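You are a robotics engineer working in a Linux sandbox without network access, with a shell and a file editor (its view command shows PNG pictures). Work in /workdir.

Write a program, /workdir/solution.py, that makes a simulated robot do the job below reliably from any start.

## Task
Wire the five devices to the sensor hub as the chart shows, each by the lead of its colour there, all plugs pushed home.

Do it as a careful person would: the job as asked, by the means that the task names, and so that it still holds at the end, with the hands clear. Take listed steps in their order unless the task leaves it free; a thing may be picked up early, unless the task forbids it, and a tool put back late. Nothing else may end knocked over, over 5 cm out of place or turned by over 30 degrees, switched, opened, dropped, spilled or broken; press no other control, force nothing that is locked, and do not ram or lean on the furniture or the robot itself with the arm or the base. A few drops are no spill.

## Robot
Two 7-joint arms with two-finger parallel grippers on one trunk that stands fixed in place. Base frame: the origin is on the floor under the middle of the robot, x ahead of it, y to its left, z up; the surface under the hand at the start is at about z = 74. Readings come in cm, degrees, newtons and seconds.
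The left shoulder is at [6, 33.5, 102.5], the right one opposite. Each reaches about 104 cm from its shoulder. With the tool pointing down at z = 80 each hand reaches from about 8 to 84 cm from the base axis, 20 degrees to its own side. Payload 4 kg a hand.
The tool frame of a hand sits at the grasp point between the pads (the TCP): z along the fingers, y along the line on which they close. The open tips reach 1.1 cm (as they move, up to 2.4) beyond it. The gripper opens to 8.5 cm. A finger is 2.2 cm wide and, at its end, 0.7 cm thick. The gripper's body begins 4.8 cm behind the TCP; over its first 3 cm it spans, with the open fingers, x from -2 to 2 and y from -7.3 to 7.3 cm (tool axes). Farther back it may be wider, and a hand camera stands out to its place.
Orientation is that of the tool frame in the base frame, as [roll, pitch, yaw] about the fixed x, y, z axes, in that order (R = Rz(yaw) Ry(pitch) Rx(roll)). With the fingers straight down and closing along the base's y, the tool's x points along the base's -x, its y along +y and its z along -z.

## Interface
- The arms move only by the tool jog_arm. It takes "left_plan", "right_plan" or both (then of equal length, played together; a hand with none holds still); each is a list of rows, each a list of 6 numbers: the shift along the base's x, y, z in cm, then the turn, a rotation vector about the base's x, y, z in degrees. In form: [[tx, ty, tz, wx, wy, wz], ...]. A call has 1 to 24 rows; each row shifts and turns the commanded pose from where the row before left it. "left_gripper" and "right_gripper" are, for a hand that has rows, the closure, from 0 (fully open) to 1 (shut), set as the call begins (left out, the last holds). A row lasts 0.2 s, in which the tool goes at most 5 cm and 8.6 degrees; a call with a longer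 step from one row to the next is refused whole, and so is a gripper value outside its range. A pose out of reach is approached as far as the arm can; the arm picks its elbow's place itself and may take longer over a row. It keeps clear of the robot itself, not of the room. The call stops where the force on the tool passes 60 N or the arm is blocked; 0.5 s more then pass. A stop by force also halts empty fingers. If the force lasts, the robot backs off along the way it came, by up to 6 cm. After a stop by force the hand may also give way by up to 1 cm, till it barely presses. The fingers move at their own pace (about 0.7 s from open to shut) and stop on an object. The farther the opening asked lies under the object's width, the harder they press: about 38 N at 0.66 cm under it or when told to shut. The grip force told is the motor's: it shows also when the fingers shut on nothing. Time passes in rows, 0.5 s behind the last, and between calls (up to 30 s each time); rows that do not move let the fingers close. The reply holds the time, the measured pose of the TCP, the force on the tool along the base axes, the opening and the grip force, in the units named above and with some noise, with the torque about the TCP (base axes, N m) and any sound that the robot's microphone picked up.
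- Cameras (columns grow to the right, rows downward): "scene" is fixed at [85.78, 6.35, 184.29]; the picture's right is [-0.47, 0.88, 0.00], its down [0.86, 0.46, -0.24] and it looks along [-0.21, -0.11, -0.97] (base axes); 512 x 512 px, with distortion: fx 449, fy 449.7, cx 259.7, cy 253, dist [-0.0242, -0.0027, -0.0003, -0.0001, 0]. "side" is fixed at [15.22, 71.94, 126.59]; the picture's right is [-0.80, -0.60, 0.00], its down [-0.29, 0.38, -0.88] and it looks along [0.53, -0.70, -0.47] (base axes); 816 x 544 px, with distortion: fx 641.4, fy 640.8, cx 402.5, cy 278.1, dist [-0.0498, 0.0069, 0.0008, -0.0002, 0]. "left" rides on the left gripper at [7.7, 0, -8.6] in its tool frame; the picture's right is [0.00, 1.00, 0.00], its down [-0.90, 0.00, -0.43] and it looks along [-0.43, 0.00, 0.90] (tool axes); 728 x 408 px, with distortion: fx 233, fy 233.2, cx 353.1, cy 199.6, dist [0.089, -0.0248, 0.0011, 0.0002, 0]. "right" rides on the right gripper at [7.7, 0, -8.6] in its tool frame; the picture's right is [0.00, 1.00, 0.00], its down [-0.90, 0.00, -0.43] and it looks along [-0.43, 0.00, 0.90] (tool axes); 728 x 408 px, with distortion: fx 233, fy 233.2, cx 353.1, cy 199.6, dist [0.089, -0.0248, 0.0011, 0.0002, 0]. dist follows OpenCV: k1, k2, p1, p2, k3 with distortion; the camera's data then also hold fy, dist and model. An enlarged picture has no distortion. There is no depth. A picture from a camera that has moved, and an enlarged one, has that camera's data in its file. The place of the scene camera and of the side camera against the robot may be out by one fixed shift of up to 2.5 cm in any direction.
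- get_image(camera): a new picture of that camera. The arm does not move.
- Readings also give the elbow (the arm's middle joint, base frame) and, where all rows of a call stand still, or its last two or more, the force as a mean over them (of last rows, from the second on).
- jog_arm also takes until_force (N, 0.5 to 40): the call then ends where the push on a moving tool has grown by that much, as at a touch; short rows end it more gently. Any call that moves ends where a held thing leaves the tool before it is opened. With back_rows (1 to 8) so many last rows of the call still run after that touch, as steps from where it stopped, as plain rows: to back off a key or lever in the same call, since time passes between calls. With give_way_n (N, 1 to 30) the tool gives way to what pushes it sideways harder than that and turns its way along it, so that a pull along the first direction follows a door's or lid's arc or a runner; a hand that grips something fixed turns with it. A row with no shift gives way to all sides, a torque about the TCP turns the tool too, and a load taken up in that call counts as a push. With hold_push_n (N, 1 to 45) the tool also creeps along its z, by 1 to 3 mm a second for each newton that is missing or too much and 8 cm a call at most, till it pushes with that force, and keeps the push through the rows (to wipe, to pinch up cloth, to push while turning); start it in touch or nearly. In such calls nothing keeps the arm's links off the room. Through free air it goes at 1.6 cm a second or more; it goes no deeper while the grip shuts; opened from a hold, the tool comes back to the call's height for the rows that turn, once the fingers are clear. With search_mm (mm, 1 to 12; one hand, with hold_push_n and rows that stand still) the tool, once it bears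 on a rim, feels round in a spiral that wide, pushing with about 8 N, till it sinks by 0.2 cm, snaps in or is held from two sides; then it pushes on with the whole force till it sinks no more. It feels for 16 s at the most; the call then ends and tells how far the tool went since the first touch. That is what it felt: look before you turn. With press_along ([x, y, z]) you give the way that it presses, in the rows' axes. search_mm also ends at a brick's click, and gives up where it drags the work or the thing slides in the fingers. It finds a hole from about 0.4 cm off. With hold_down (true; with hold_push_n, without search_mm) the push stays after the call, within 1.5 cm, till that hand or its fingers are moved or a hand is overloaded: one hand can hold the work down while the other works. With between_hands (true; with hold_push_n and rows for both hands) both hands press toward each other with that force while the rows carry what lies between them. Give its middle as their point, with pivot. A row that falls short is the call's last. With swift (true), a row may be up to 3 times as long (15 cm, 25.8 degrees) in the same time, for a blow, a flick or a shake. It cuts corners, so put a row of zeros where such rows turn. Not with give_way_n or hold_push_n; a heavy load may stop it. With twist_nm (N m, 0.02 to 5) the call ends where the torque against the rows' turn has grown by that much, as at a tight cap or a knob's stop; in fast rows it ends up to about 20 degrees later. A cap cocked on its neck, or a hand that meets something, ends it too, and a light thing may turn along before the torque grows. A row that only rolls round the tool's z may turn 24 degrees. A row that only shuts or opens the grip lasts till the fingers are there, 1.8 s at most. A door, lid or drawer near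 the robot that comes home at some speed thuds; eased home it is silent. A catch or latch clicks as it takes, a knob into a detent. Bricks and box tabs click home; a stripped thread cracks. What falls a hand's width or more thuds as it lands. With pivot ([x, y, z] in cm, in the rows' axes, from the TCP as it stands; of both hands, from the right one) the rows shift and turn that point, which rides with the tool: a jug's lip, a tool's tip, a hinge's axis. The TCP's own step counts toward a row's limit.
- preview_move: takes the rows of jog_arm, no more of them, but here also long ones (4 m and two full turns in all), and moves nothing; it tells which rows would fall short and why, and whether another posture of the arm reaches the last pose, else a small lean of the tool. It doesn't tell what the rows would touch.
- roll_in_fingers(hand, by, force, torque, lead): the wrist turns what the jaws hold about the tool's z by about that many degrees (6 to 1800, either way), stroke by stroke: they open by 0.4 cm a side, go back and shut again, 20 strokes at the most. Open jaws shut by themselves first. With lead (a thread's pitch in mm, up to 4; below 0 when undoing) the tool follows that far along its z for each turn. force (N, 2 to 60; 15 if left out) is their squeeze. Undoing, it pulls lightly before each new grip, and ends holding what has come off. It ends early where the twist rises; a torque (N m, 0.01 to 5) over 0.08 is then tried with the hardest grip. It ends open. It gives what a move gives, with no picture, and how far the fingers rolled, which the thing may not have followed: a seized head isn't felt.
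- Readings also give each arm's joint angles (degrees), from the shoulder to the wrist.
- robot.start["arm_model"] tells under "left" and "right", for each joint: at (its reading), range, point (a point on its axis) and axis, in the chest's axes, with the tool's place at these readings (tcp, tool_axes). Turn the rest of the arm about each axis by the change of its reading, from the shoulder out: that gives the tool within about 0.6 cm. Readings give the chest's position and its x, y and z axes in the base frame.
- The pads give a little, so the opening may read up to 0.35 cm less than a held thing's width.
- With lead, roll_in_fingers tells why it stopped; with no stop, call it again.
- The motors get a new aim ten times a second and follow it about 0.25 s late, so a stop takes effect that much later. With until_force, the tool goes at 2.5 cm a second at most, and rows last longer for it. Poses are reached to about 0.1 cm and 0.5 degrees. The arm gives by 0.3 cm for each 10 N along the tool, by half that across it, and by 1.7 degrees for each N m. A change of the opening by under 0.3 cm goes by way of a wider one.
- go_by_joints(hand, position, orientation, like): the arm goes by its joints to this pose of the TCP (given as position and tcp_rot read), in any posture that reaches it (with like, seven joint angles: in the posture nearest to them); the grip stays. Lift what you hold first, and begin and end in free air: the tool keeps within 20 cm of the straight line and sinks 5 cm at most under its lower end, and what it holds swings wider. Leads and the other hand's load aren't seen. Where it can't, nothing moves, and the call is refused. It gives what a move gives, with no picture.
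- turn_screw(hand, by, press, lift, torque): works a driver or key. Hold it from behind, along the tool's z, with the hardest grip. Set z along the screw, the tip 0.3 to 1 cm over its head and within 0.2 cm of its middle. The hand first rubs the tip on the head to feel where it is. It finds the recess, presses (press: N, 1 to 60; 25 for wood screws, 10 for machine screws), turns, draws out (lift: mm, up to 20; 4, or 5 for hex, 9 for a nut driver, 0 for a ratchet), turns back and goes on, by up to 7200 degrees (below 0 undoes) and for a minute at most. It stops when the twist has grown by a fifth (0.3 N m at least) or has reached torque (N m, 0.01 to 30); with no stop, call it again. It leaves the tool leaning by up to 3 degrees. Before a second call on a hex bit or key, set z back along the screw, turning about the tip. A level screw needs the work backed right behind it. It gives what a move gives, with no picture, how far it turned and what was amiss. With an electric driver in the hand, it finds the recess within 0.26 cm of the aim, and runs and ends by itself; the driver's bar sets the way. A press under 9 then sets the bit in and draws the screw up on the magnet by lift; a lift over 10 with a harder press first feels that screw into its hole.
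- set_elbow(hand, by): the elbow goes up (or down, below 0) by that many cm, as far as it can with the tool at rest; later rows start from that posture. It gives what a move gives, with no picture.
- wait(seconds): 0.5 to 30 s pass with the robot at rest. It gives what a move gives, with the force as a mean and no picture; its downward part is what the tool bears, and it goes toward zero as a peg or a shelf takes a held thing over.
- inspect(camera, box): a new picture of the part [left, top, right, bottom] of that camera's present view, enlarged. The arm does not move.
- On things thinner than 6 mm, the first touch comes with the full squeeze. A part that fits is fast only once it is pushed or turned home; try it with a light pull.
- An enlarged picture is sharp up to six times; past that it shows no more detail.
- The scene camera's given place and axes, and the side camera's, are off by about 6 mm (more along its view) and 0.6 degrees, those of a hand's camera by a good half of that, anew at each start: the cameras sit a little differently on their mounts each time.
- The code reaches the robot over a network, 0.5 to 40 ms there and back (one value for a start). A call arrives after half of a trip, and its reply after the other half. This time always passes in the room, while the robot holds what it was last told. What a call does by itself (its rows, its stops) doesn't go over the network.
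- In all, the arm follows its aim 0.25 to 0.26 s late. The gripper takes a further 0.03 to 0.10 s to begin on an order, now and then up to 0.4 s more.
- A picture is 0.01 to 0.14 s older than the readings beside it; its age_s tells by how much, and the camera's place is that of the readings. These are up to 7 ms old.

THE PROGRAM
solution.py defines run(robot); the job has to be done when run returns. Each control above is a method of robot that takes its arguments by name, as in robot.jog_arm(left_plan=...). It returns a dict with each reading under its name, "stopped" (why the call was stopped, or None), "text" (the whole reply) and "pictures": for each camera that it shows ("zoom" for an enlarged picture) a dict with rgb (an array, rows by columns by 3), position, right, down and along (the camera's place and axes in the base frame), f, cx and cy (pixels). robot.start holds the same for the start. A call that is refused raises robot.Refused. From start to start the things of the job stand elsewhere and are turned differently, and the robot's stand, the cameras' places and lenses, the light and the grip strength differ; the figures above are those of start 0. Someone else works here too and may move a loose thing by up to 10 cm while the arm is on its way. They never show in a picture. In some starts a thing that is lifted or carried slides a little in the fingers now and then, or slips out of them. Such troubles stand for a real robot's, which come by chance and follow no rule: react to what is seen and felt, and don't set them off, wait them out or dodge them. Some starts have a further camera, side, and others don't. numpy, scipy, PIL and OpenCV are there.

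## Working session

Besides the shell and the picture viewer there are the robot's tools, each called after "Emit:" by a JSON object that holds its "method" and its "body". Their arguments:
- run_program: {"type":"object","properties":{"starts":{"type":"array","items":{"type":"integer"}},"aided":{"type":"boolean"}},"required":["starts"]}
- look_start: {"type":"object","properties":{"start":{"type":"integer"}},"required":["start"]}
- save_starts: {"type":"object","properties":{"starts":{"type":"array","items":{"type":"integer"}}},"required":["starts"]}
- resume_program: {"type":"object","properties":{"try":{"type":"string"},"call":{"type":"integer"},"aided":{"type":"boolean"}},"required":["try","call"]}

Start 0 reads:
t: 0.0
left_position: [52.66, 13.33, 100.39]
left_tcp_rot: [180.0, 0.0, -180.0]
left_wrist_force: [-0.2, -0.2, 0.5]
left_ft_torque: [-0.02, 0.01, 0.02]
left_opening: 8.53
left_grip_force: 0.1
left_joint angles: [1.9, 33.5, -36.8, 75.1, 19.8, 77.7, 141.8]
left_elbow: [29.0, 32.91, 137.74]
right_position: [47.15, -27.03, 105.98]
right_tcp_rot: [-180.0, 0.1, -180.0]
right_wrist_force: [-0.6, 0.5, 0.3]
right_ft_torque: [0.01, -0.01, -0.02]
right_opening: 8.54
right_grip_force: 0.0
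right_joint angles: [-37.6, 33.8, -78.7, 85.1, 33.1, 87.8, 139.7]
right_elbow: [23.65, -47.8, 137.97]
chest position: [-0.0, -0.01, 102.47]
chest axes: [[1.0, -0.0002, 0.0], [0.0002, 1.0, 0.0], [0.0, 0.0, 1.0]]
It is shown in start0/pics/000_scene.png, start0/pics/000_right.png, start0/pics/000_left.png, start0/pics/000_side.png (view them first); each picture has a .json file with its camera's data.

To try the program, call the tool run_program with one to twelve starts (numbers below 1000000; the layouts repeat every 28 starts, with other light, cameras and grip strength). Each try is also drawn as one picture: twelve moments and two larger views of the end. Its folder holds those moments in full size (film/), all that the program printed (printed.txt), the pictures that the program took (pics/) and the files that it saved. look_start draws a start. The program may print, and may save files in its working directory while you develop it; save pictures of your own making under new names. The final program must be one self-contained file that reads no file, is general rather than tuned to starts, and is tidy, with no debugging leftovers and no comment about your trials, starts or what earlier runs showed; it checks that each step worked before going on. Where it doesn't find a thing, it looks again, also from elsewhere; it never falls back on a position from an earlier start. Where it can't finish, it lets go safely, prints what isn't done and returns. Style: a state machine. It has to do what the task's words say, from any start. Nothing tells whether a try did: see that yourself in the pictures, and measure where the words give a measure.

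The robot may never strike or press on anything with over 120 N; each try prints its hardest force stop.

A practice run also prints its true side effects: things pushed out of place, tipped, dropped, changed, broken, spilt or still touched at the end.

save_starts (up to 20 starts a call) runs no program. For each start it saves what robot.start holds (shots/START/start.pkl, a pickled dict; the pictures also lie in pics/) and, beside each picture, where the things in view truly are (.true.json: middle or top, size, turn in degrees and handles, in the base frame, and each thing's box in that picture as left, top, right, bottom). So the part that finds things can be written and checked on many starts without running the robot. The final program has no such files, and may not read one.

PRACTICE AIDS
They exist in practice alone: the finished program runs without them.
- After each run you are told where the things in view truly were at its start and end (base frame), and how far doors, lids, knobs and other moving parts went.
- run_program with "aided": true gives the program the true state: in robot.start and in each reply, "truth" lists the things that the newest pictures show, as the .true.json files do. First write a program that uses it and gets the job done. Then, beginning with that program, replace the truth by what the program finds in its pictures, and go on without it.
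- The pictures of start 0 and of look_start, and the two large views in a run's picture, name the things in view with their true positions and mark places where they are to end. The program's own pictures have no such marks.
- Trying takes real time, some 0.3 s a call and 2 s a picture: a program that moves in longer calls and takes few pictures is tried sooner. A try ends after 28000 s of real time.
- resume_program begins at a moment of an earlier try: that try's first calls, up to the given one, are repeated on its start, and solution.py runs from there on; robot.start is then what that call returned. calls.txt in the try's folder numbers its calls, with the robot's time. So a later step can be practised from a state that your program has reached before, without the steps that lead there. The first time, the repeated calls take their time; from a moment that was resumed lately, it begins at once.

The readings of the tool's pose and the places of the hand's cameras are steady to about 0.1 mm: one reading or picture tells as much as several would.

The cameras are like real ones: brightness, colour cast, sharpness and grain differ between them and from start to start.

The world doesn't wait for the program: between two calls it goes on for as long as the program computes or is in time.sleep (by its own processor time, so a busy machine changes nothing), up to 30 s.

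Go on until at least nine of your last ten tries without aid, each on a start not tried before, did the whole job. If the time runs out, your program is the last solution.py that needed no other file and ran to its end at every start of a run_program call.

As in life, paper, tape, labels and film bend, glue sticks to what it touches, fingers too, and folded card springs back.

```bash
cd /workdir; ls -laR . | head -60; nproc; free -g; python3 -c "import cv2, numpy, scipy; print(cv2.__version__, numpy.__version__, scipy.__version__)"
```

```text
.:
total 16
drwxr-xr-x  4 agent agent 4096 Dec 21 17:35 .
drwxr-xr-x 22 root  root  4096 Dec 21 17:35 ..
drwxr-xr-x  2 agent agent 4096 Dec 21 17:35 pics
drwxr-xr-x  3 agent agent 4096 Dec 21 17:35 start0

./pics:
total 8
drwxr-xr-x 2 agent agent 4096 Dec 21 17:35 .
drwxr-xr-x 4 agent agent 4096 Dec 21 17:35 ..

./start0:
total 12
drwxr-xr-x 3 agent agent 4096 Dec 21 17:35 .
drwxr-xr-x 4 agent agent 4096 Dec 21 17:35 ..
drwxr-xr-x 2 agent agent 4096 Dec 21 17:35 pics

./start0/pics:
total 1668
drwxr-xr-x 2 agent agent   4096 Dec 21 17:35 .
drwxr-xr-x 3 agent agent   4096 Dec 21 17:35 ..
-rw-r--r-- 1 agent agent    267 Jan  1  1970 000_left.json
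-rw-r--r-- 1 agent agent 371374 Jan  1  1970 000_left.png
-rw-r--r-- 1 agent agent    272 Jan  1  1970 000_right.json
-rw-r--r-- 1 agent agent 369150 Jan  1  1970 000_right.png
-rw-r--r-- 1 agent agent    276 Jan  1  1970 000_scene.json
-rw-r--r-- 1 agent agent 378915 Jan  1  1970 000_scene.png
-rw-r--r-- 1 agent agent    276 Jan  1  1970 000_side.json
-rw-r--r-- 1 agent agent 556984 Jan  1  1970 000_side.png
2
               total        used        free      shared  buff/cache   available
Mem:               3           0           3           0           0           3
Swap:              0           0           0
4.12.0 2.3.5 1.16.1
```

View /workdir/start0/pics/000_scene.png

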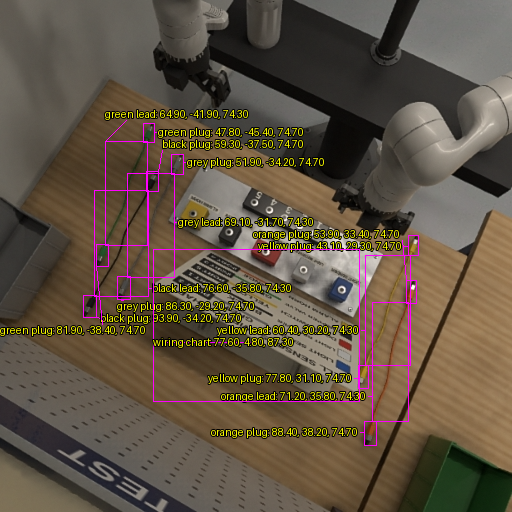

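View /workdir/start0/pics/000_side.png

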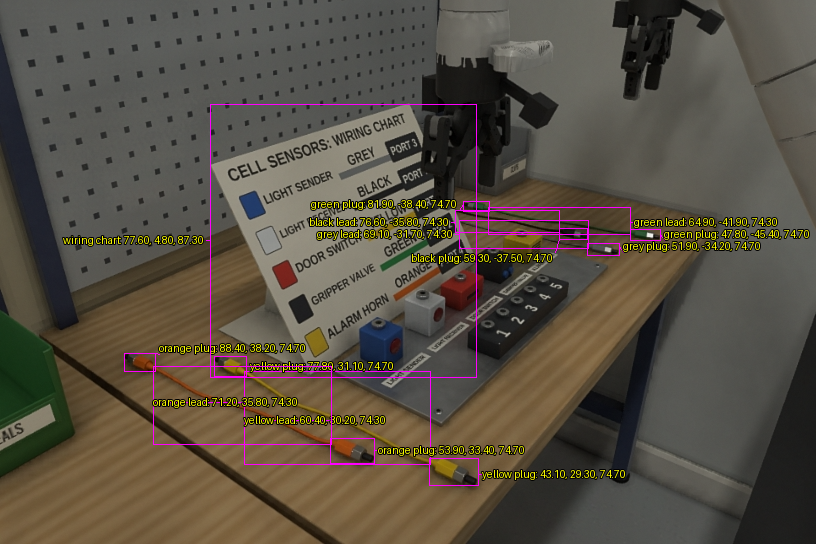

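View /workdir/start0/pics/000_left.png

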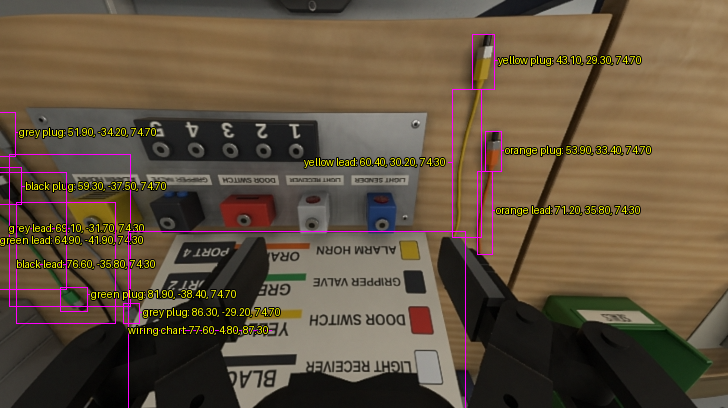

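View /workdir/start0/pics/000_right.png

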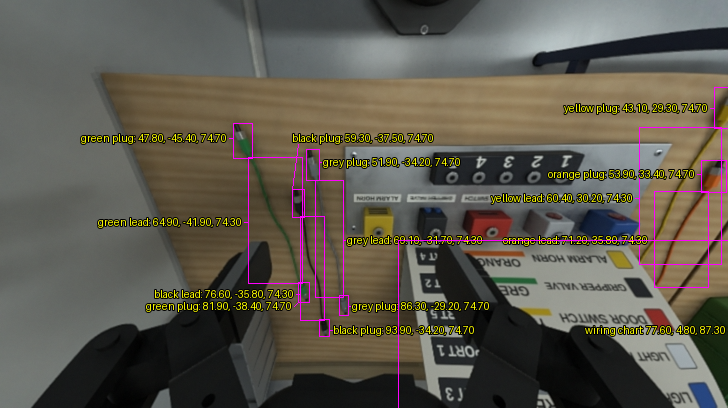

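Emit:
{"method": "save_starts", "body": {"starts": [0,1,2,3,4,5,6,7,8,9,10,11,12,13,14,15,16,17,18,19]}}

```text
shots/0: start.pkl, pics/000_scene.true.json, pics/000_right.true.json, pics/000_left.true.json, pics/000_side.true.json
shots/1: start.pkl, pics/000_scene.true.json, pics/000_right.true.json, pics/000_left.true.json, pics/000_side.true.json
shots/2: start.pkl, pics/000_scene.true.json, pics/000_right.true.json, pics/000_left.true.json, pics/000_side.true.json
shots/3: start.pkl, pics/000_scene.true.json, pics/000_right.true.json, pics/000_left.true.json, pics/000_side.true.json
shots/4: start.pkl, pics/000_scene.true.json, pics/000_right.true.json, pics/000_left.true.json, pics/000_side.true.json
shots/5: start.pkl, pics/000_scene.true.json, pics/000_right.true.json, pics/000_left.true.json, pics/000_side.true.json
shots/6: start.pkl, pics/000_scene.true.json, pics/000_right.true.json, pics/000_left.true.json, pics/000_side.true.json
shots/7: start.pkl, pics/000_scene.true.json, pics/000_right.true.json, pics/000_left.true.json, pics/000_side.true.json
shots/8: start.pkl, pics/000_scene.true.json, pics/000_right.true.json, pics/000_left.true.json, pics/000_side.true.json
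shots/9: start.pkl, pics/000_scene.true.json, pics/000_right.true.json, pics/000_left.true.json, pics/000_side.true.json
shots/10: start.pkl, pics/000_scene.true.json, pics/000_right.true.json, pics/000_left.true.json, pics/000_side.true.json
shots/11: start.pkl, pics/000_scene.true.json, pics/000_right.true.json, pics/000_left.true.json, pics/000_side.true.json
shots/12: start.pkl, pics/000_scene.true.json, pics/000_right.true.json, pics/000_left.true.json, pics/000_side.true.json
shots/13: start.pkl, pics/000_scene.true.json, pics/000_right.true.json, pics/000_left.true.json, pics/000_side.true.json
shots/14: start.pkl, pics/000_scene.true.json, pics/000_right.true.json, pics/000_left.true.json, pics/000_side.true.json
shots/15: start.pkl, pics/000_scene.true.json, pics/000_right.true.json, pics/000_left.true.json, pics/000_side.true.json
shots/16: start.pkl, pics/000_scene.true.json, pics/000_right.true.json, pics/000_left.true.json, pics/000_side.true.json
shots/17: start.pkl, pics/000_scene.true.json, pics/000_right.true.json, pics/000_left.true.json, pics/000_side.true.json
shots/18: start.pkl, pics/000_scene.true.json, pics/000_right.true.json, pics/000_left.true.json, pics/000_side.true.json
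shots/19: start.pkl, pics/000_scene.true.json, pics/000_right.true.json, pics/000_left.true.json, pics/000_side.true.json
```

```bash
cd /workdir; cat start0/pics/*.json; ls -R shots | head -40
```

```text
{"position": [45.04, 13.33, 109.05], "right": [0.0014, 1.0, 0.0], "down": [0.9021, -0.0013, 0.4316], "along": [0.4316, -0.0005, -0.9021], "f": 233.0, "cx": 353.1, "cy": 199.6, "fy": 233.2, "dist": [0.089, -0.0248, 0.0011, 0.0002, 0], "model": "radial", "age_s": 0.04}{"position": [39.42, -27.01, 114.55], "right": [0.0015, 1.0, 0.0004], "down": [0.9018, -0.0015, 0.4322], "along": [0.4322, -0.0002, -0.9018], "f": 233.0, "cx": 353.1, "cy": 199.6, "fy": 233.2, "dist": [0.089, -0.0248, 0.0011, 0.0002, 0], "model": "radial", "age_s": 0.048}{"position": [85.78, 6.35, 184.29], "right": [-0.4698, 0.8828, 0.0], "down": [0.8573, 0.4563, -0.2383], "along": [-0.2103, -0.1119, -0.9712], "f": 449.0, "cx": 259.7, "cy": 253.0, "fy": 449.7, "dist": [-0.0242, -0.0027, -0.0003, -0.0001, 0], "model": "radial", "age_s": 0.108}{"position": [15.22, 71.94, 126.59], "right": [-0.7967, -0.6043, 0.0], "down": [-0.2853, 0.3761, -0.8815], "along": [0.5327, -0.7023, -0.4721], "f": 641.4, "cx": 402.5, "cy": 278.1, "fy": 640.8, "dist": [-0.0498, 0.0069, 0.0008, -0.0002, 0], "model": "radial", "age_s": 0.102}shots:
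0
1
10
11
12
13
14
15
16
17
18
19
2
3
4
5
6
7
8
9

shots/0:
pics
start.pkl

shots/0/pics:
000_left.json
000_left.png
000_left.true.json
000_right.json
000_right.png
000_right.true.json
000_scene.json
000_scene.png
000_scene.true.json
000_side.json
000_side.png
000_side.true.json
```

Emit:
{"method": "save_starts", "body": {"starts": [20,21,22,23,24,25,26,27]}}

```text
shots/20: start.pkl, pics/000_scene.true.json, pics/000_right.true.json, pics/000_left.true.json, pics/000_side.true.json
shots/21: start.pkl, pics/000_scene.true.json, pics/000_right.true.json, pics/000_left.true.json, pics/000_side.true.json
shots/22: start.pkl, pics/000_scene.true.json, pics/000_right.true.json, pics/000_left.true.json, pics/000_side.true.json
shots/23: start.pkl, pics/000_scene.true.json, pics/000_right.true.json, pics/000_left.true.json, pics/000_side.true.json
shots/24: start.pkl, pics/000_scene.true.json, pics/000_right.true.json, pics/000_left.true.json, pics/000_side.true.json
shots/25: start.pkl, pics/000_scene.true.json, pics/000_right.true.json, pics/000_left.true.json, pics/000_side.true.json
shots/26: start.pkl, pics/000_scene.true.json, pics/000_right.true.json, pics/000_left.true.json, pics/000_side.true.json
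shots/27: start.pkl, pics/000_scene.true.json, pics/000_right.true.json, pics/000_left.true.json, pics/000_side.true.json
```

```bash
cd /workdir; cat shots/0/pics/000_scene.true.json; python3 -c "
import pickle
s=pickle.load(open('shots/0/start.pkl','rb'))
for k,v in s.items():
    if k=='pictures':
        for c,p in v.items(): print(c,{a:(b if a!='rgb' else b.shape) for a,b in p.items()})
    else: print(k,':',v)
"
```

```text
{"time_s": 0.0, "things": [{"name": "grey lead", "centre": [69.1, -31.7, 74.3], "corners": [[83.7, -29.6, 74.7], [83.7, -29.6, 74.7], [54.4, -33.9, 74.7], [54.4, -33.9, 74.7]], "top_z": 74.7, "box": [127, 173, 174, 277]}, {"name": "grey plug", "centre": [51.9, -34.2, 74.7], "size": [1.5, 1.7, 5.6], "yaw": -159.0, "tilt": 90, "foot_top_z": [74.0, 75.5], "box": [171, 154, 183, 174]}, {"name": "grey plug", "centre": [86.3, -29.2, 74.7], "size": [1.5, 1.7, 5.6], "yaw": -156.0, "tilt": 90, "foot_top_z": [74.0, 75.5], "box": [117, 276, 130, 299]}, {"name": "black lead", "centre": [76.6, -35.8, 74.3], "corners": [[91.3, -34.5, 74.7], [91.3, -34.5, 74.7], [61.9, -37.2, 74.7], [61.9, -37.2, 74.7]], "top_z": 74.7, "box": [94, 190, 148, 296]}, {"name": "black plug", "centre": [59.3, -37.5, 74.7], "size": [1.5, 1.7, 5.6], "yaw": -161.0, "tilt": 90, "foot_top_z": [74.0, 75.5], "box": [146, 171, 158, 191]}, {"name": "black plug", "centre": [93.9, -34.2, 74.7], "size": [1.5, 1.7, 5.6], "yaw": -161.0, "tilt": 90, "foot_top_z": [74.0, 75.5], "box": [83, 295, 96, 317]}, {"name": "yellow lead", "centre": [60.4, 30.2, 74.3], "corners": [[75.2, 31.0, 74.7], [75.2, 31.0, 74.7], [45.7, 29.4, 74.7], [45.7, 29.4, 74.7]], "top_z": 74.7, "box": [365, 255, 410, 365]}, {"name": "yellow plug", "centre": [43.1, 29.3, 74.7], "size": [1.5, 1.7, 5.6], "yaw": -165.0, "tilt": 90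, "foot_top_z": [74.0, 75.5], "box": [408, 235, 418, 255]}, {"name": "yellow plug", "centre": [77.8, 31.1, 74.7], "size": [1.5, 1.7, 5.6], "yaw": -155.0, "tilt": 90, "foot_top_z": [74.0, 75.5], "box": [358, 365, 368, 388]}, {"name": "green lead", "centre": [64.9, -41.9, 74.3], "corners": [[79.4, -38.9, 74.7], [79.4, -38.9, 74.7], [50.4, -44.8, 74.7], [50.4, -44.8, 74.7]], "top_z": 74.7, "box": [105, 141, 147, 245]}, {"name": "green plug", "centre": [47.8, -45.4, 74.7], "size": [1.5, 1.7, 5.6], "yaw": -155.0, "tilt": 90, "foot_top_z": [74.0, 75.5], "box": [143, 123, 154, 142]}, {"name": "green plug", "centre": [81.9, -38.4, 74.7], "size": [1.5, 1.7, 5.6], "yaw": -155.0, "tilt": 90, "foot_top_z": [74.0, 75.5], "box": [96, 244, 108, 266]}, {"name": "orange lead", "centre": [71.2, 35.8, 74.3], "corners": [[85.8, 37.8, 74.7], [85.8, 37.8, 74.7], [56.5, 33.8, 74.7], [56.5, 33.8, 74.7]], "top_z": 74.7, "box": [372, 302, 408, 421]}, {"name": "orange plug", "centre": [53.9, 33.4, 74.7], "size": [1.5, 1.7, 5.6], "yaw": -160.0, "tilt": 90, "foot_top_z": [74.0, 75.5], "box": [406, 280, 416, 303]}, {"name": "orange plug", "centre": [88.4, 38.2, 74.7], "size": [1.5, 1.7, 5.6], "yaw": -150.0, "tilt": 90, "foot_top_z": [74.0, 75.5], "box": [364, 421, 376, 445]}, {"name": "wiring chart", "centre": [77.6, 4.8, 87.3], "size": [42.0, 19.3, 26.5], "yaw": -90.0, "tilt": 0, "foot_top_z": [74.0, 100.5], "box": [153, 249, 359, 401]}]}stopped : None
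text : t: 0.0
left_position: [52.66, 13.33, 100.39]
left_tcp_rot: [180.0, 0.0, -180.0]
left_wrist_force: [-0.2, -0.2, 0.5]
left_ft_torque: [-0.02, 0.01, 0.02]
left_opening: 8.53
left_grip_force: 0.1
left_joint angles: [1.9, 33.5, -36.8, 75.1, 19.8, 77.7, 141.8]
left_elbow: [29.0, 32.91, 137.74]
right_position: [47.15, -27.03, 105.98]
right_tcp_rot: [-180.0, 0.1, -180.0]
right_wrist_force: [-0.6, 0.5, 0.3]
right_ft_torque: [0.01, -0.01, -0.02]
right_opening: 8.54
right_grip_force: 0.0
right_joint angles: [-37.6, 33.8, -78.7, 85.1, 33.1, 87.8, 139.7]
right_elbow: [23.65, -47.8, 137.97]
chest position: [-0.0, -0.01, 102.47]
chest axes: [[1.0, -0.0002, 0.0], [0.0002, 1.0, 0.0], [0.0, 0.0, 1.0]]
t : 0.0
left_position : [52.66, 13.33, 100.39]
left_tcp_rot : [180.0, 0.0, -180.0]
left_wrist_force : [-0.2, -0.2, 0.5]
left_ft_torque : [-0.02, 0.01, 0.02]
left_opening : 8.53
left_grip_force : 0.1
left_joint angles : [1.9, 33.5, -36.8, 75.1, 19.8, 77.7, 141.8]
left_elbow : [29.0, 32.91, 137.74]
right_position : [47.15, -27.03, 105.98]
right_tcp_rot : [-180.0, 0.1, -180.0]
right_wrist_force : [-0.6, 0.5, 0.3]
right_ft_torque : [0.01, -0.01, -0.02]
right_opening : 8.54
right_grip_force : 0.0
right_joint angles : [-37.6, 33.8, -78.7, 85.1, 33.1, 87.8, 139.7]
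right_elbow : [23.65, -47.8, 137.97]
chest position : [-0.0, -0.01, 102.47]
chest axes : [[1.0, -0.0002, 0.0], [0.0002, 1.0, 0.0], [0.0, 0.0, 1.0]]
scene {'position': array([ 85.78,   6.35, 184.29]), 'right': array([-0.4698,  0.8828,  0.    ]), 'down': array([ 0.8573,  0.4563, -0.2383]), 'along': array([-0.2103, -0.1119, -0.9712]), 'f': 449.0, 'cx': 259.7, 'cy': 253.0, 'fy': 449.7, 'dist': array([-0.0242, -0.0027, -0.0003, -0.0001,  0.    ]), 'model': 'radial', 'age_s': 0.108, 'rgb': (512, 512, 3)}
right {'position': array([ 39.42, -27.01, 114.55]), 'right': array([1.5e-03, 1.0e+00, 4.0e-04]), 'down': array([ 0.9018, -0.0015,  0.4322]), 'along': array([ 4.322e-01, -2.000e-04, -9.018e-01]), 'f': 233.0, 'cx': 353.1, 'cy': 199.6, 'fy': 233.2, 'dist': array([ 0.089 , -0.0248,  0.0011,  0.0002,  0.    ]), 'model': 'radial', 'age_s': 0.048, 'rgb': (408, 728, 3)}
left {'position': array([ 45.04,  13.33, 109.05]), 'right': array([0.0014, 1.    , 0.    ]), 'down': array([ 0.9021, -0.0013,  0.4316]), 'along': array([ 4.316e-01, -5.000e-04, -9.021e-01]), 'f': 233.0, 'cx': 353.1, 'cy': 199.6, 'fy': 233.2, 'dist': array([ 0.089 , -0.0248,  0.0011,  0.0002,  0.    ]), 'model': 'radial', 'age_s': 0.04, 'rgb': (408, 728, 3)}
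side {'position': array([ 15.22,  71.94, 126.59]), 'right': array([-0.7967, -0.6043,  0.    ]), 'down': array([-0.2853,  0.3761, -0.8815]), 'along': array([ 0.5327, -0.7023, -0.4721]), 'f': 641.4, 'cx': 402.5, 'cy': 278.1, 'fy': 640.8, 'dist': array([-0.0498,  0.0069,  0.0008, -0.0002,  0.    ]), 'model': 'radial', 'age_s': 0.102, 'rgb': (544, 816, 3)}
arm_model : {'left': {'at': [1.9, 33.48, -36.83, 75.1, 19.78, 77.74, 141.75], 'range': [[-175.0, 175.0], [-126.0, 126.0], [-175.0, 175.0], [2.0, 145.0], [-175.0, 175.0], [-117.0, 117.0], [-175.0, 175.0]], 'point': [[6.0, 33.0, -12.84], [6.02, 33.54, 0.0], [17.64, 33.79, 17.55], [28.9, 32.9, 35.31], [44.56, 19.79, 31.09], [52.68, 13.37, 28.85], [52.67, 13.36, 12.1]], 'axis': [[0.0, 0.0, -1.0], [0.0332, 0.9995, 0.0], [0.5513, -0.0183, 0.8341], [0.5263, 0.7834, -0.3307], [0.7674, -0.6051, -0.2122], [0.6192, 0.7853, 0.0], [0.0001, 0.0, -1.0]], 'slides': [False, False, False, False, False, False, False], 'tcp': [52.67, 13.36, -2.1], 'tool_axes': [[-1.0, 0.0002, -0.0001], [0.0002, 1.0, -0.0001], [0.0001, 0.0, -1.0]]}, 'right': {'at': [-37.56, 33.84, -78.67, 85.08, 33.14, 87.78, 139.68], 'range': [[-175.0, 175.0], [-126.0, 126.0], [-175.0, 175.0], [2.0, 145.0], [-175.0, 175.0], [-117.0, 117.0], [-175.0, 175.0]], 'point': [[6.0, -33.0, -12.84], [5.67, -33.43, 0.0], [14.57, -41.07, 17.47], [23.52, -47.8, 35.3], [39.08, -33.92, 34.86], [47.14, -27.06, 34.46], [47.14, -27.04, 17.71]], 'axis': [[0.0, 0.0, 1.0], [0.6097, 0.7927, 0.0], [-0.4414, 0.3395, -0.8306], [-0.5258, 0.6522, 0.546], [-0.7623, -0.6461, 0.0377], [-0.6466, 0.7628, -0.0003], [-0.001, -0.0004, 1.0]], 'slides': [False, False, False, False, False, False, False], 'tcp': [47.16, -27.03, 3.51], 'tool_axes': [[-1.0, 0.0007, -0.001], [0.0006, 1.0, 0.0004], [0.001, 0.0004, -1.0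]]}}
```

```bash
cd /workdir; mkdir -p v; cat > montage.py <<'E'
import sys,cv2,numpy as np
def montage(ims,cols,scale=1.0,labels=None):
    ims=[cv2.resize(i,None,fx=scale,fy=scale,interpolation=cv2.INTER_AREA if scale<1 else cv2.INTER_CUBIC) if scale!=1 else i.copy() for i in ims]
    h=max(i.shape[0] for i in ims);w=max(i.shape[1] for i in ims)
    rows=(len(ims)+cols-1)//cols
    M=np.zeros((rows*h,cols*w,3),np.uint8)
    for k,i in enumerate(ims):
        if i.ndim==2: i=cv2.cvtColor(i,cv2.COLOR_GRAY2BGR)
        if labels: cv2.putText(i,str(labels[k]),(3,15),0,0.5,(0,255,255),1)
        M[k//cols*h:k//cols*h+i.shape[0],k%cols*w:k%cols*w+i.shape[1]]=i
    return M
if __name__=='__main__':
    out,cols,scale=sys.argv[1],int(sys.argv[2]),float(sys.argv[3])
    fs=sys.argv[4:]
    cv2.imwrite(out,montage([cv2.imread(f) for f in fs],cols,scale,['/'.join(f.split('/')[-3:]) for f in fs]))
E
python3 montage.py v/a.png 4 0.9 shots/{0..11}/pics/000_scene.png; python3 montage.py v/b.png 4 0.9 shots/{12..27}/pics/000_scene.png
python3 - <<'E'
import pickle,json,glob,numpy as np
for i in range(28):
    s=pickle.load(open(f'shots/{i}/start.pkl','rb'))
    T={}
    for f in glob.glob(f'shots/{i}/pics/*.true.json'):
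        for t in json.load(open(f))['things']:
            T[(t['name'],tuple(t['centre']))]=t
    ch=[t for t in T.values() if 'chart' in t['name']]
    print(i,[k for k in s if isinstance(s[k],dict) and 'rgb' in s[k]],s['left_position'],s['right_position'],s['chest position'],'chart',[(c['centre'],c['yaw'],c['size']) for c in ch])
    print('    ',sorted([(k[0][:-5],k[1][0],k[1][1]) for k in T if 'plug' in k[0]],key=lambda a:a[2]), set(k[0] for k in T if not any(w in k[0] for w in ['plug','lead','chart'])))
E
```

```text
0 [] [52.66, 13.33, 100.39] [47.15, -27.03, 105.98] [-0.0, -0.01, 102.47] chart [([77.6, 4.8, 87.3], -90.0, [42.0, 19.3, 26.5])]
     [('green', 47.8, -45.4), ('green', 81.9, -38.4), ('black', 59.3, -37.5), ('grey', 51.9, -34.2), ('black', 93.9, -34.2), ('grey', 86.3, -29.2), ('yellow', 43.1, 29.3), ('yellow', 77.8, 31.1), ('orange', 53.9, 33.4), ('orange', 88.4, 38.2)] set()
1 [] [52.81, 12.79, 99.63] [48.94, -40.23, 99.75] [-0.0, 0.01, 102.48] chart [([80.2, -11.1, 87.3], -86.0, [42.0, 19.3, 26.5])]
     [('black', 38.5, -60.1), ('black', 72.6, -52.9), ('green', 54.1, -42.9), ('green', 88.8, -39.5), ('grey', 74.9, -36.8), ('grey', 40.1, -36.3), ('orange', 86.9, 16.8), ('yellow', 49.4, 23.0), ('yellow', 84.1, 24.5), ('orange', 56.3, 29.9)] set()
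2 [] [48.28, 24.91, 103.85] [41.24, -20.31, 109.68] [0.01, -0.01, 102.49] chart [([80.3, 8.5, 87.3], -97.0, [42.0, 19.3, 26.5])]
     [('black', 58.0, -38.8), ('black', 92.4, -33.7), ('green', 54.3, -31.6), ('green', 89.1, -29.9), ('grey', 88.0, -23.4), ('grey', 53.2, -22.2), ('yellow', 89.5, 34.0), ('yellow', 54.7, 35.6), ('orange', 84.3, 47.6), ('orange', 49.5, 48.7)] set()
3 [] [44.8, 10.28, 108.79] [46.64, -27.91, 104.85] [0.0, 0.01, 102.48] chart [([79.1, 3.1, 87.3], -79.0, [42.0, 19.3, 26.5])]
     [('black', 47.1, -45.8), ('black', 81.8, -42.6), ('green', 40.3, -36.7), ('grey', 81.8, -33.5), ('grey', 47.5, -31.3), ('green', 74.1, -29.0), ('yellow', 40.2, 25.9), ('yellow', 74.7, 30.4), ('orange', 91.8, 30.7), ('orange', 57.8, 38.1)] set()
4 [] [42.56, 17.37, 106.4] [41.33, -20.17, 110.09] [0.01, 0.02, 102.49] chart []
     [('black', 65.5, -35.5), ('green', 84.9, -30.0), ('green', 50.1, -29.7), ('black', 98.4, -24.2), ('grey', 54.1, -20.4), ('grey', 88.7, -16.9), ('yellow', 94.7, 36.7), ('yellow', 59.9, 37.0), ('orange', 92.8, 43.5), ('orange', 58.0, 44.0)] set()
5 [] [50.1, 21.09, 99.74] [46.8, -27.64, 100.97] [0.0, -0.01, 102.48] chart []
     [('black', 62.0, -38.9), ('green', 50.9, -32.0), ('black', 96.1, -31.8), ('grey', 55.8, -25.3), ('grey', 90.0, -20.9), ('green', 81.9, -19.7), ('orange', 48.2, 28.0), ('yellow', 57.1, 34.5), ('yellow', 91.3, 35.6), ('orange', 81.9, 36.1)] set()
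6 [] [43.17, 15.82, 108.3] [42.6, -17.32, 106.71] [0.0, 0.0, 102.48] chart []
     [('black', 66.4, -35.2), ('green', 48.6, -27.3), ('black', 99.9, -25.8), ('grey', 59.9, -25.2), ('grey', 94.5, -20.8), ('green', 81.6, -16.0), ('yellow', 49.1, 33.5), ('yellow', 83.9, 34.8), ('orange', 97.7, 39.0), ('orange', 63.0, 42.0)] set()
7 [] [52.24, 14.95, 99.57] [42.58, -17.34, 109.03] [0.02, 0.0, 102.49] chart [([90.4, -0.4, 87.3], -99.0, [42.0, 19.3, 26.5])]
     [('black', 58.7, -43.7), ('green', 85.6, -39.2), ('green', 51.1, -35.9), ('black', 91.5, -32.5), ('grey', 81.1, -30.4), ('grey', 46.3, -30.1), ('yellow', 84.6, 29.5), ('yellow', 50.1, 33.9), ('orange', 54.6, 42.6), ('orange', 89.3, 45.2)] set()
8 [] [44.38, 12.03, 105.87] [47.89, -25.67, 105.77] [0.01, 0.02, 102.47] chart [([80.7, 0.1, 87.3], -81.0, [42.0, 19.3, 26.5])]
     [('black', 52.2, -42.1), ('black', 87.0, -41.1), ('green', 44.8, -39.3), ('green', 79.4, -35.8), ('grey', 41.3, -31.6), ('grey', 76.1, -31.5), ('yellow', 49.6, 24.7), ('orange', 42.5, 30.5), ('yellow', 83.6, 31.8), ('orange', 76.2, 39.3)] set()
9 [] [41.64, 19.51, 109.87] [49.03, -23.46, 104.32] [-0.0, 0.02, 102.48] chart []
     [('black', 60.3, -34.8), ('black', 95.1, -33.6), ('green', 60.9, -30.0), ('green', 95.6, -28.0), ('grey', 48.2, -25.0), ('grey', 82.7, -20.5), ('yellow', 53.5, 40.0), ('yellow', 88.3, 40.6), ('orange', 56.2, 43.7), ('orange', 90.9, 45.9)] set()
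10 [] [45.23, 8.24, 108.88] [47.91, -25.68, 105.56] [-0.0, 0.02, 102.49] chart []
     [('black', 55.7, -48.3), ('green', 79.3, -46.1), ('green', 44.8, -41.4), ('black', 89.0, -38.7), ('grey', 77.5, -32.2), ('grey', 42.8, -30.7), ('yellow', 48.7, 26.4), ('yellow', 83.1, 32.2), ('orange', 48.4, 33.8), ('orange', 83.0, 37.4)] set()
11 [] [43.7, 14.24, 109.46] [48.11, -25.3, 107.24] [0.01, 0.0, 102.48] chart []
     [('black', 42.9, -38.9), ('black', 77.7, -38.2), ('green', 87.2, -34.8), ('green', 52.5, -33.1), ('grey', 86.2, -30.0), ('grey', 51.7, -25.5), ('yellow', 91.1, 24.3), ('yellow', 57.0, 30.4), ('orange', 94.5, 37.3), ('orange', 59.7, 38.2)] set()
12 [] [51.41, 17.67, 100.82] [53.01, -38.51, 101.84] [0.0, -0.0, 102.47] chart [([77.0, 2.7, 87.3], -92.0, [42.0, 19.3, 26.5])]
     [('black', 92.3, -43.4), ('black', 57.5, -42.9), ('grey', 70.6, -38.8), ('green', 54.7, -36.3), ('grey', 38.1, -28.2), ('green', 88.1, -26.8), ('yellow', 38.6, 24.3), ('yellow', 72.8, 30.9), ('orange', 77.3, 35.0), ('orange', 42.5, 35.5)] set()
13 [] [43.4, 15.21, 108.0] [49.62, -22.12, 100.57] [0.0, 0.0, 102.49] chart []
     [('black', 51.8, -36.8), ('black', 86.4, -33.0), ('green', 49.1, -29.0), ('green', 83.9, -29.0), ('grey', 83.3, -24.9), ('grey', 48.8, -20.4), ('yellow', 80.1, 36.5), ('yellow', 45.3, 36.7), ('orange', 48.7, 40.4), ('orange', 83.4, 43.1)] set()
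14 [] [44.23, 12.57, 103.79] [42.38, -17.86, 109.12] [-0.01, -0.01, 102.49] chart []
     [('black', 80.7, -38.5), ('black', 46.0, -38.2), ('green', 86.5, -33.1), ('green', 51.7, -31.3), ('grey', 84.2, -28.9), ('grey', 49.5, -26.9), ('yellow', 41.0, 30.1), ('yellow', 75.7, 32.1), ('orange', 39.2, 37.9), ('orange', 73.8, 42.1)] set()
15 [] [49.65, 22.09, 105.61] [44.24, -12.5, 108.88] [-0.01, 0.01, 102.48] chart []
     [('black', 45.3, -32.2), ('black', 79.9, -28.6), ('green', 48.3, -22.4), ('grey', 88.3, -13.9), ('green', 81.5, -12.0), ('grey', 55.9, -6.8), ('yellow', 44.4, 37.9), ('orange', 96.0, 45.9), ('yellow', 78.1, 46.9), ('orange', 61.9, 53.0)] set()
16 [] [51.14, 18.4, 101.32] [49.38, -22.65, 100.58] [-0.0, 0.02, 102.49] chart [([81.0, 12.0, 87.3], -77.0, [42.0, 19.3, 26.5])]
     [('black', 43.2, -42.3), ('black', 76.8, -33.2), ('green', 45.7, -30.9), ('grey', 43.0, -24.5), ('green', 79.7, -23.4), ('grey', 77.2, -18.2), ('yellow', 46.1, 40.9), ('yellow', 80.9, 41.9), ('orange', 90.4, 42.8), ('orange', 55.8, 46.4)] set()
17 [] [52.51, 13.99, 101.84] [47.61, -26.18, 101.11] [0.01, 0.0, 102.48] chart [([86.2, 6.0, 87.3], -101.0, [42.0, 19.3, 26.5])]
     [('black', 47.5, -43.1), ('black', 81.9, -38.1), ('green', 45.5, -36.4), ('green', 80.0, -31.9), ('grey', 39.0, -28.7), ('grey', 73.0, -21.6), ('yellow', 81.5, 32.4), ('yellow', 46.7, 33.2), ('orange', 78.9, 37.8), ('orange', 44.1, 39.0)] set()
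18 [] [51.35, 17.79, 99.64] [51.52, -26.4, 103.03] [0.01, -0.01, 102.49] chart []
     [('black', 67.7, -38.0), ('green', 52.2, -37.9), ('grey', 60.2, -29.9), ('black', 100.7, -27.0), ('green', 84.8, -25.6), ('grey', 94.1, -21.9), ('yellow', 56.9, 35.7), ('yellow', 91.7, 37.2), ('orange', 60.3, 41.4), ('orange', 95.0, 45.0)] set()
19 [] [51.48, 17.44, 103.91] [43.53, -14.84, 106.85] [-0.02, -0.0, 102.48] chart [([82.9, 9.0, 87.3], -86.0, [42.0, 19.3, 26.5])]
     [('green', 52.3, -38.4), ('black', 69.0, -30.1), ('black', 103.5, -29.6), ('green', 85.7, -28.8), ('grey', 64.5, -21.5), ('grey', 99.1, -17.3), ('yellow', 58.6, 35.9), ('yellow', 93.4, 37.0), ('orange', 48.9, 37.1), ('orange', 82.7, 45.4)] set()
20 [] [44.56, 11.36, 110.23] [46.95, -27.37, 107.83] [-0.0, 0.02, 102.49] chart []
     [('black', 78.5, -39.3), ('black', 43.7, -38.2), ('green', 51.6, -33.7), ('green', 86.4, -33.2), ('grey', 44.7, -27.6), ('grey', 79.5, -26.4), ('yellow', 83.2, 29.7), ('yellow', 48.7, 34.8), ('orange', 96.1, 37.4), ('orange', 61.6, 41.6)] set()
21 [] [44.24, 12.42, 107.32] [51.94, -35.15, 102.09] [0.0, -0.0, 102.47] chart []
     [('black', 87.4, -43.9), ('black', 52.6, -43.5), ('green', 84.5, -39.7), ('green', 50.0, -35.7), ('grey', 80.3, -32.3), ('grey', 45.5, -30.8), ('yellow', 46.4, 26.1), ('yellow', 80.9, 30.9), ('orange', 73.4, 32.4), ('orange', 38.9, 37.2)] set()
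22 [] [51.05, 18.59, 100.96] [48.72, -24.1, 102.24] [-0.03, 0.02, 102.48] chart []
     [('black', 67.5, -44.6), ('black', 102.1, -41.2), ('green', 82.2, -39.3), ('grey', 50.1, -34.4), ('grey', 84.7, -32.4), ('green', 49.4, -28.2), ('yellow', 95.6, 25.9), ('yellow', 60.9, 29.3), ('orange', 95.3, 29.9), ('orange', 60.7, 33.5)] set()
23 [] [42.43, 17.74, 109.44] [50.4, -20.3, 101.92] [-0.0, 0.0, 102.48] chart []
     [('green', 55.9, -32.7), ('green', 90.6, -29.9), ('black', 69.4, -26.5), ('grey', 54.2, -24.0), ('black', 104.1, -23.4), ('grey', 88.4, -17.4), ('yellow', 58.4, 35.5), ('orange', 48.6, 41.1), ('yellow', 92.6, 41.6), ('orange', 82.7, 47.9)] set()
24 [] [51.93, 15.98, 101.03] [48.99, -23.54, 99.88] [0.0, 0.01, 102.48] chart []
     [('black', 65.3, -41.1), ('green', 88.8, -38.5), ('green', 54.1, -36.4), ('black', 99.6, -35.3), ('grey', 52.3, -28.8), ('grey', 86.7, -23.6), ('orange', 60.2, 30.4), ('yellow', 93.1, 33.3), ('yellow', 58.4, 35.5), ('orange', 93.7, 39.6)] set()
25 [] [44.3, 12.38, 103.88] [49.02, -23.5, 101.01] [-0.0, -0.0, 102.47] chart [([82.4, -2.2, 87.3], -101.0, [42.0, 19.3, 26.5])]
     [('black', 57.5, -46.4), ('black', 92.2, -43.7), ('green', 50.3, -35.7), ('grey', 82.3, -33.4), ('grey', 47.7, -30.4), ('green', 83.7, -26.7), ('yellow', 83.0, 23.4), ('yellow', 48.2, 24.9), ('orange', 58.4, 33.7), ('orange', 93.1, 36.1)] set()
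26 [] [41.8, 19.15, 109.79] [43.64, -14.44, 106.5] [0.0, 0.0, 102.48] chart [([76.9, 2.6, 87.3], -97.0, [42.0, 19.3, 26.5])]
     [('black', 72.0, -43.7), ('black', 38.7, -33.7), ('green', 51.0, -30.0), ('green', 85.8, -29.5), ('grey', 44.3, -25.4), ('grey', 79.0, -23.0), ('yellow', 39.9, 37.6), ('yellow', 74.7, 37.7), ('orange', 86.7, 38.1), ('orange', 52.3, 43.6)] set()
27 [] [47.72, 26.01, 106.38] [42.79, -16.81, 109.41] [0.0, -0.01, 102.48] chart [([75.6, 9.3, 87.3], -82.0, [42.0, 19.3, 26.5])]
     [('black', 37.8, -31.3), ('black', 72.6, -29.6), ('grey', 70.6, -19.2), ('green', 81.4, -19.2), ('grey', 36.3, -16.0), ('green', 46.9, -14.7), ('yellow', 71.7, 44.6), ('yellow', 36.9, 45.1), ('orange', 46.7, 47.3), ('orange', 81.3, 51.5)] set()
```

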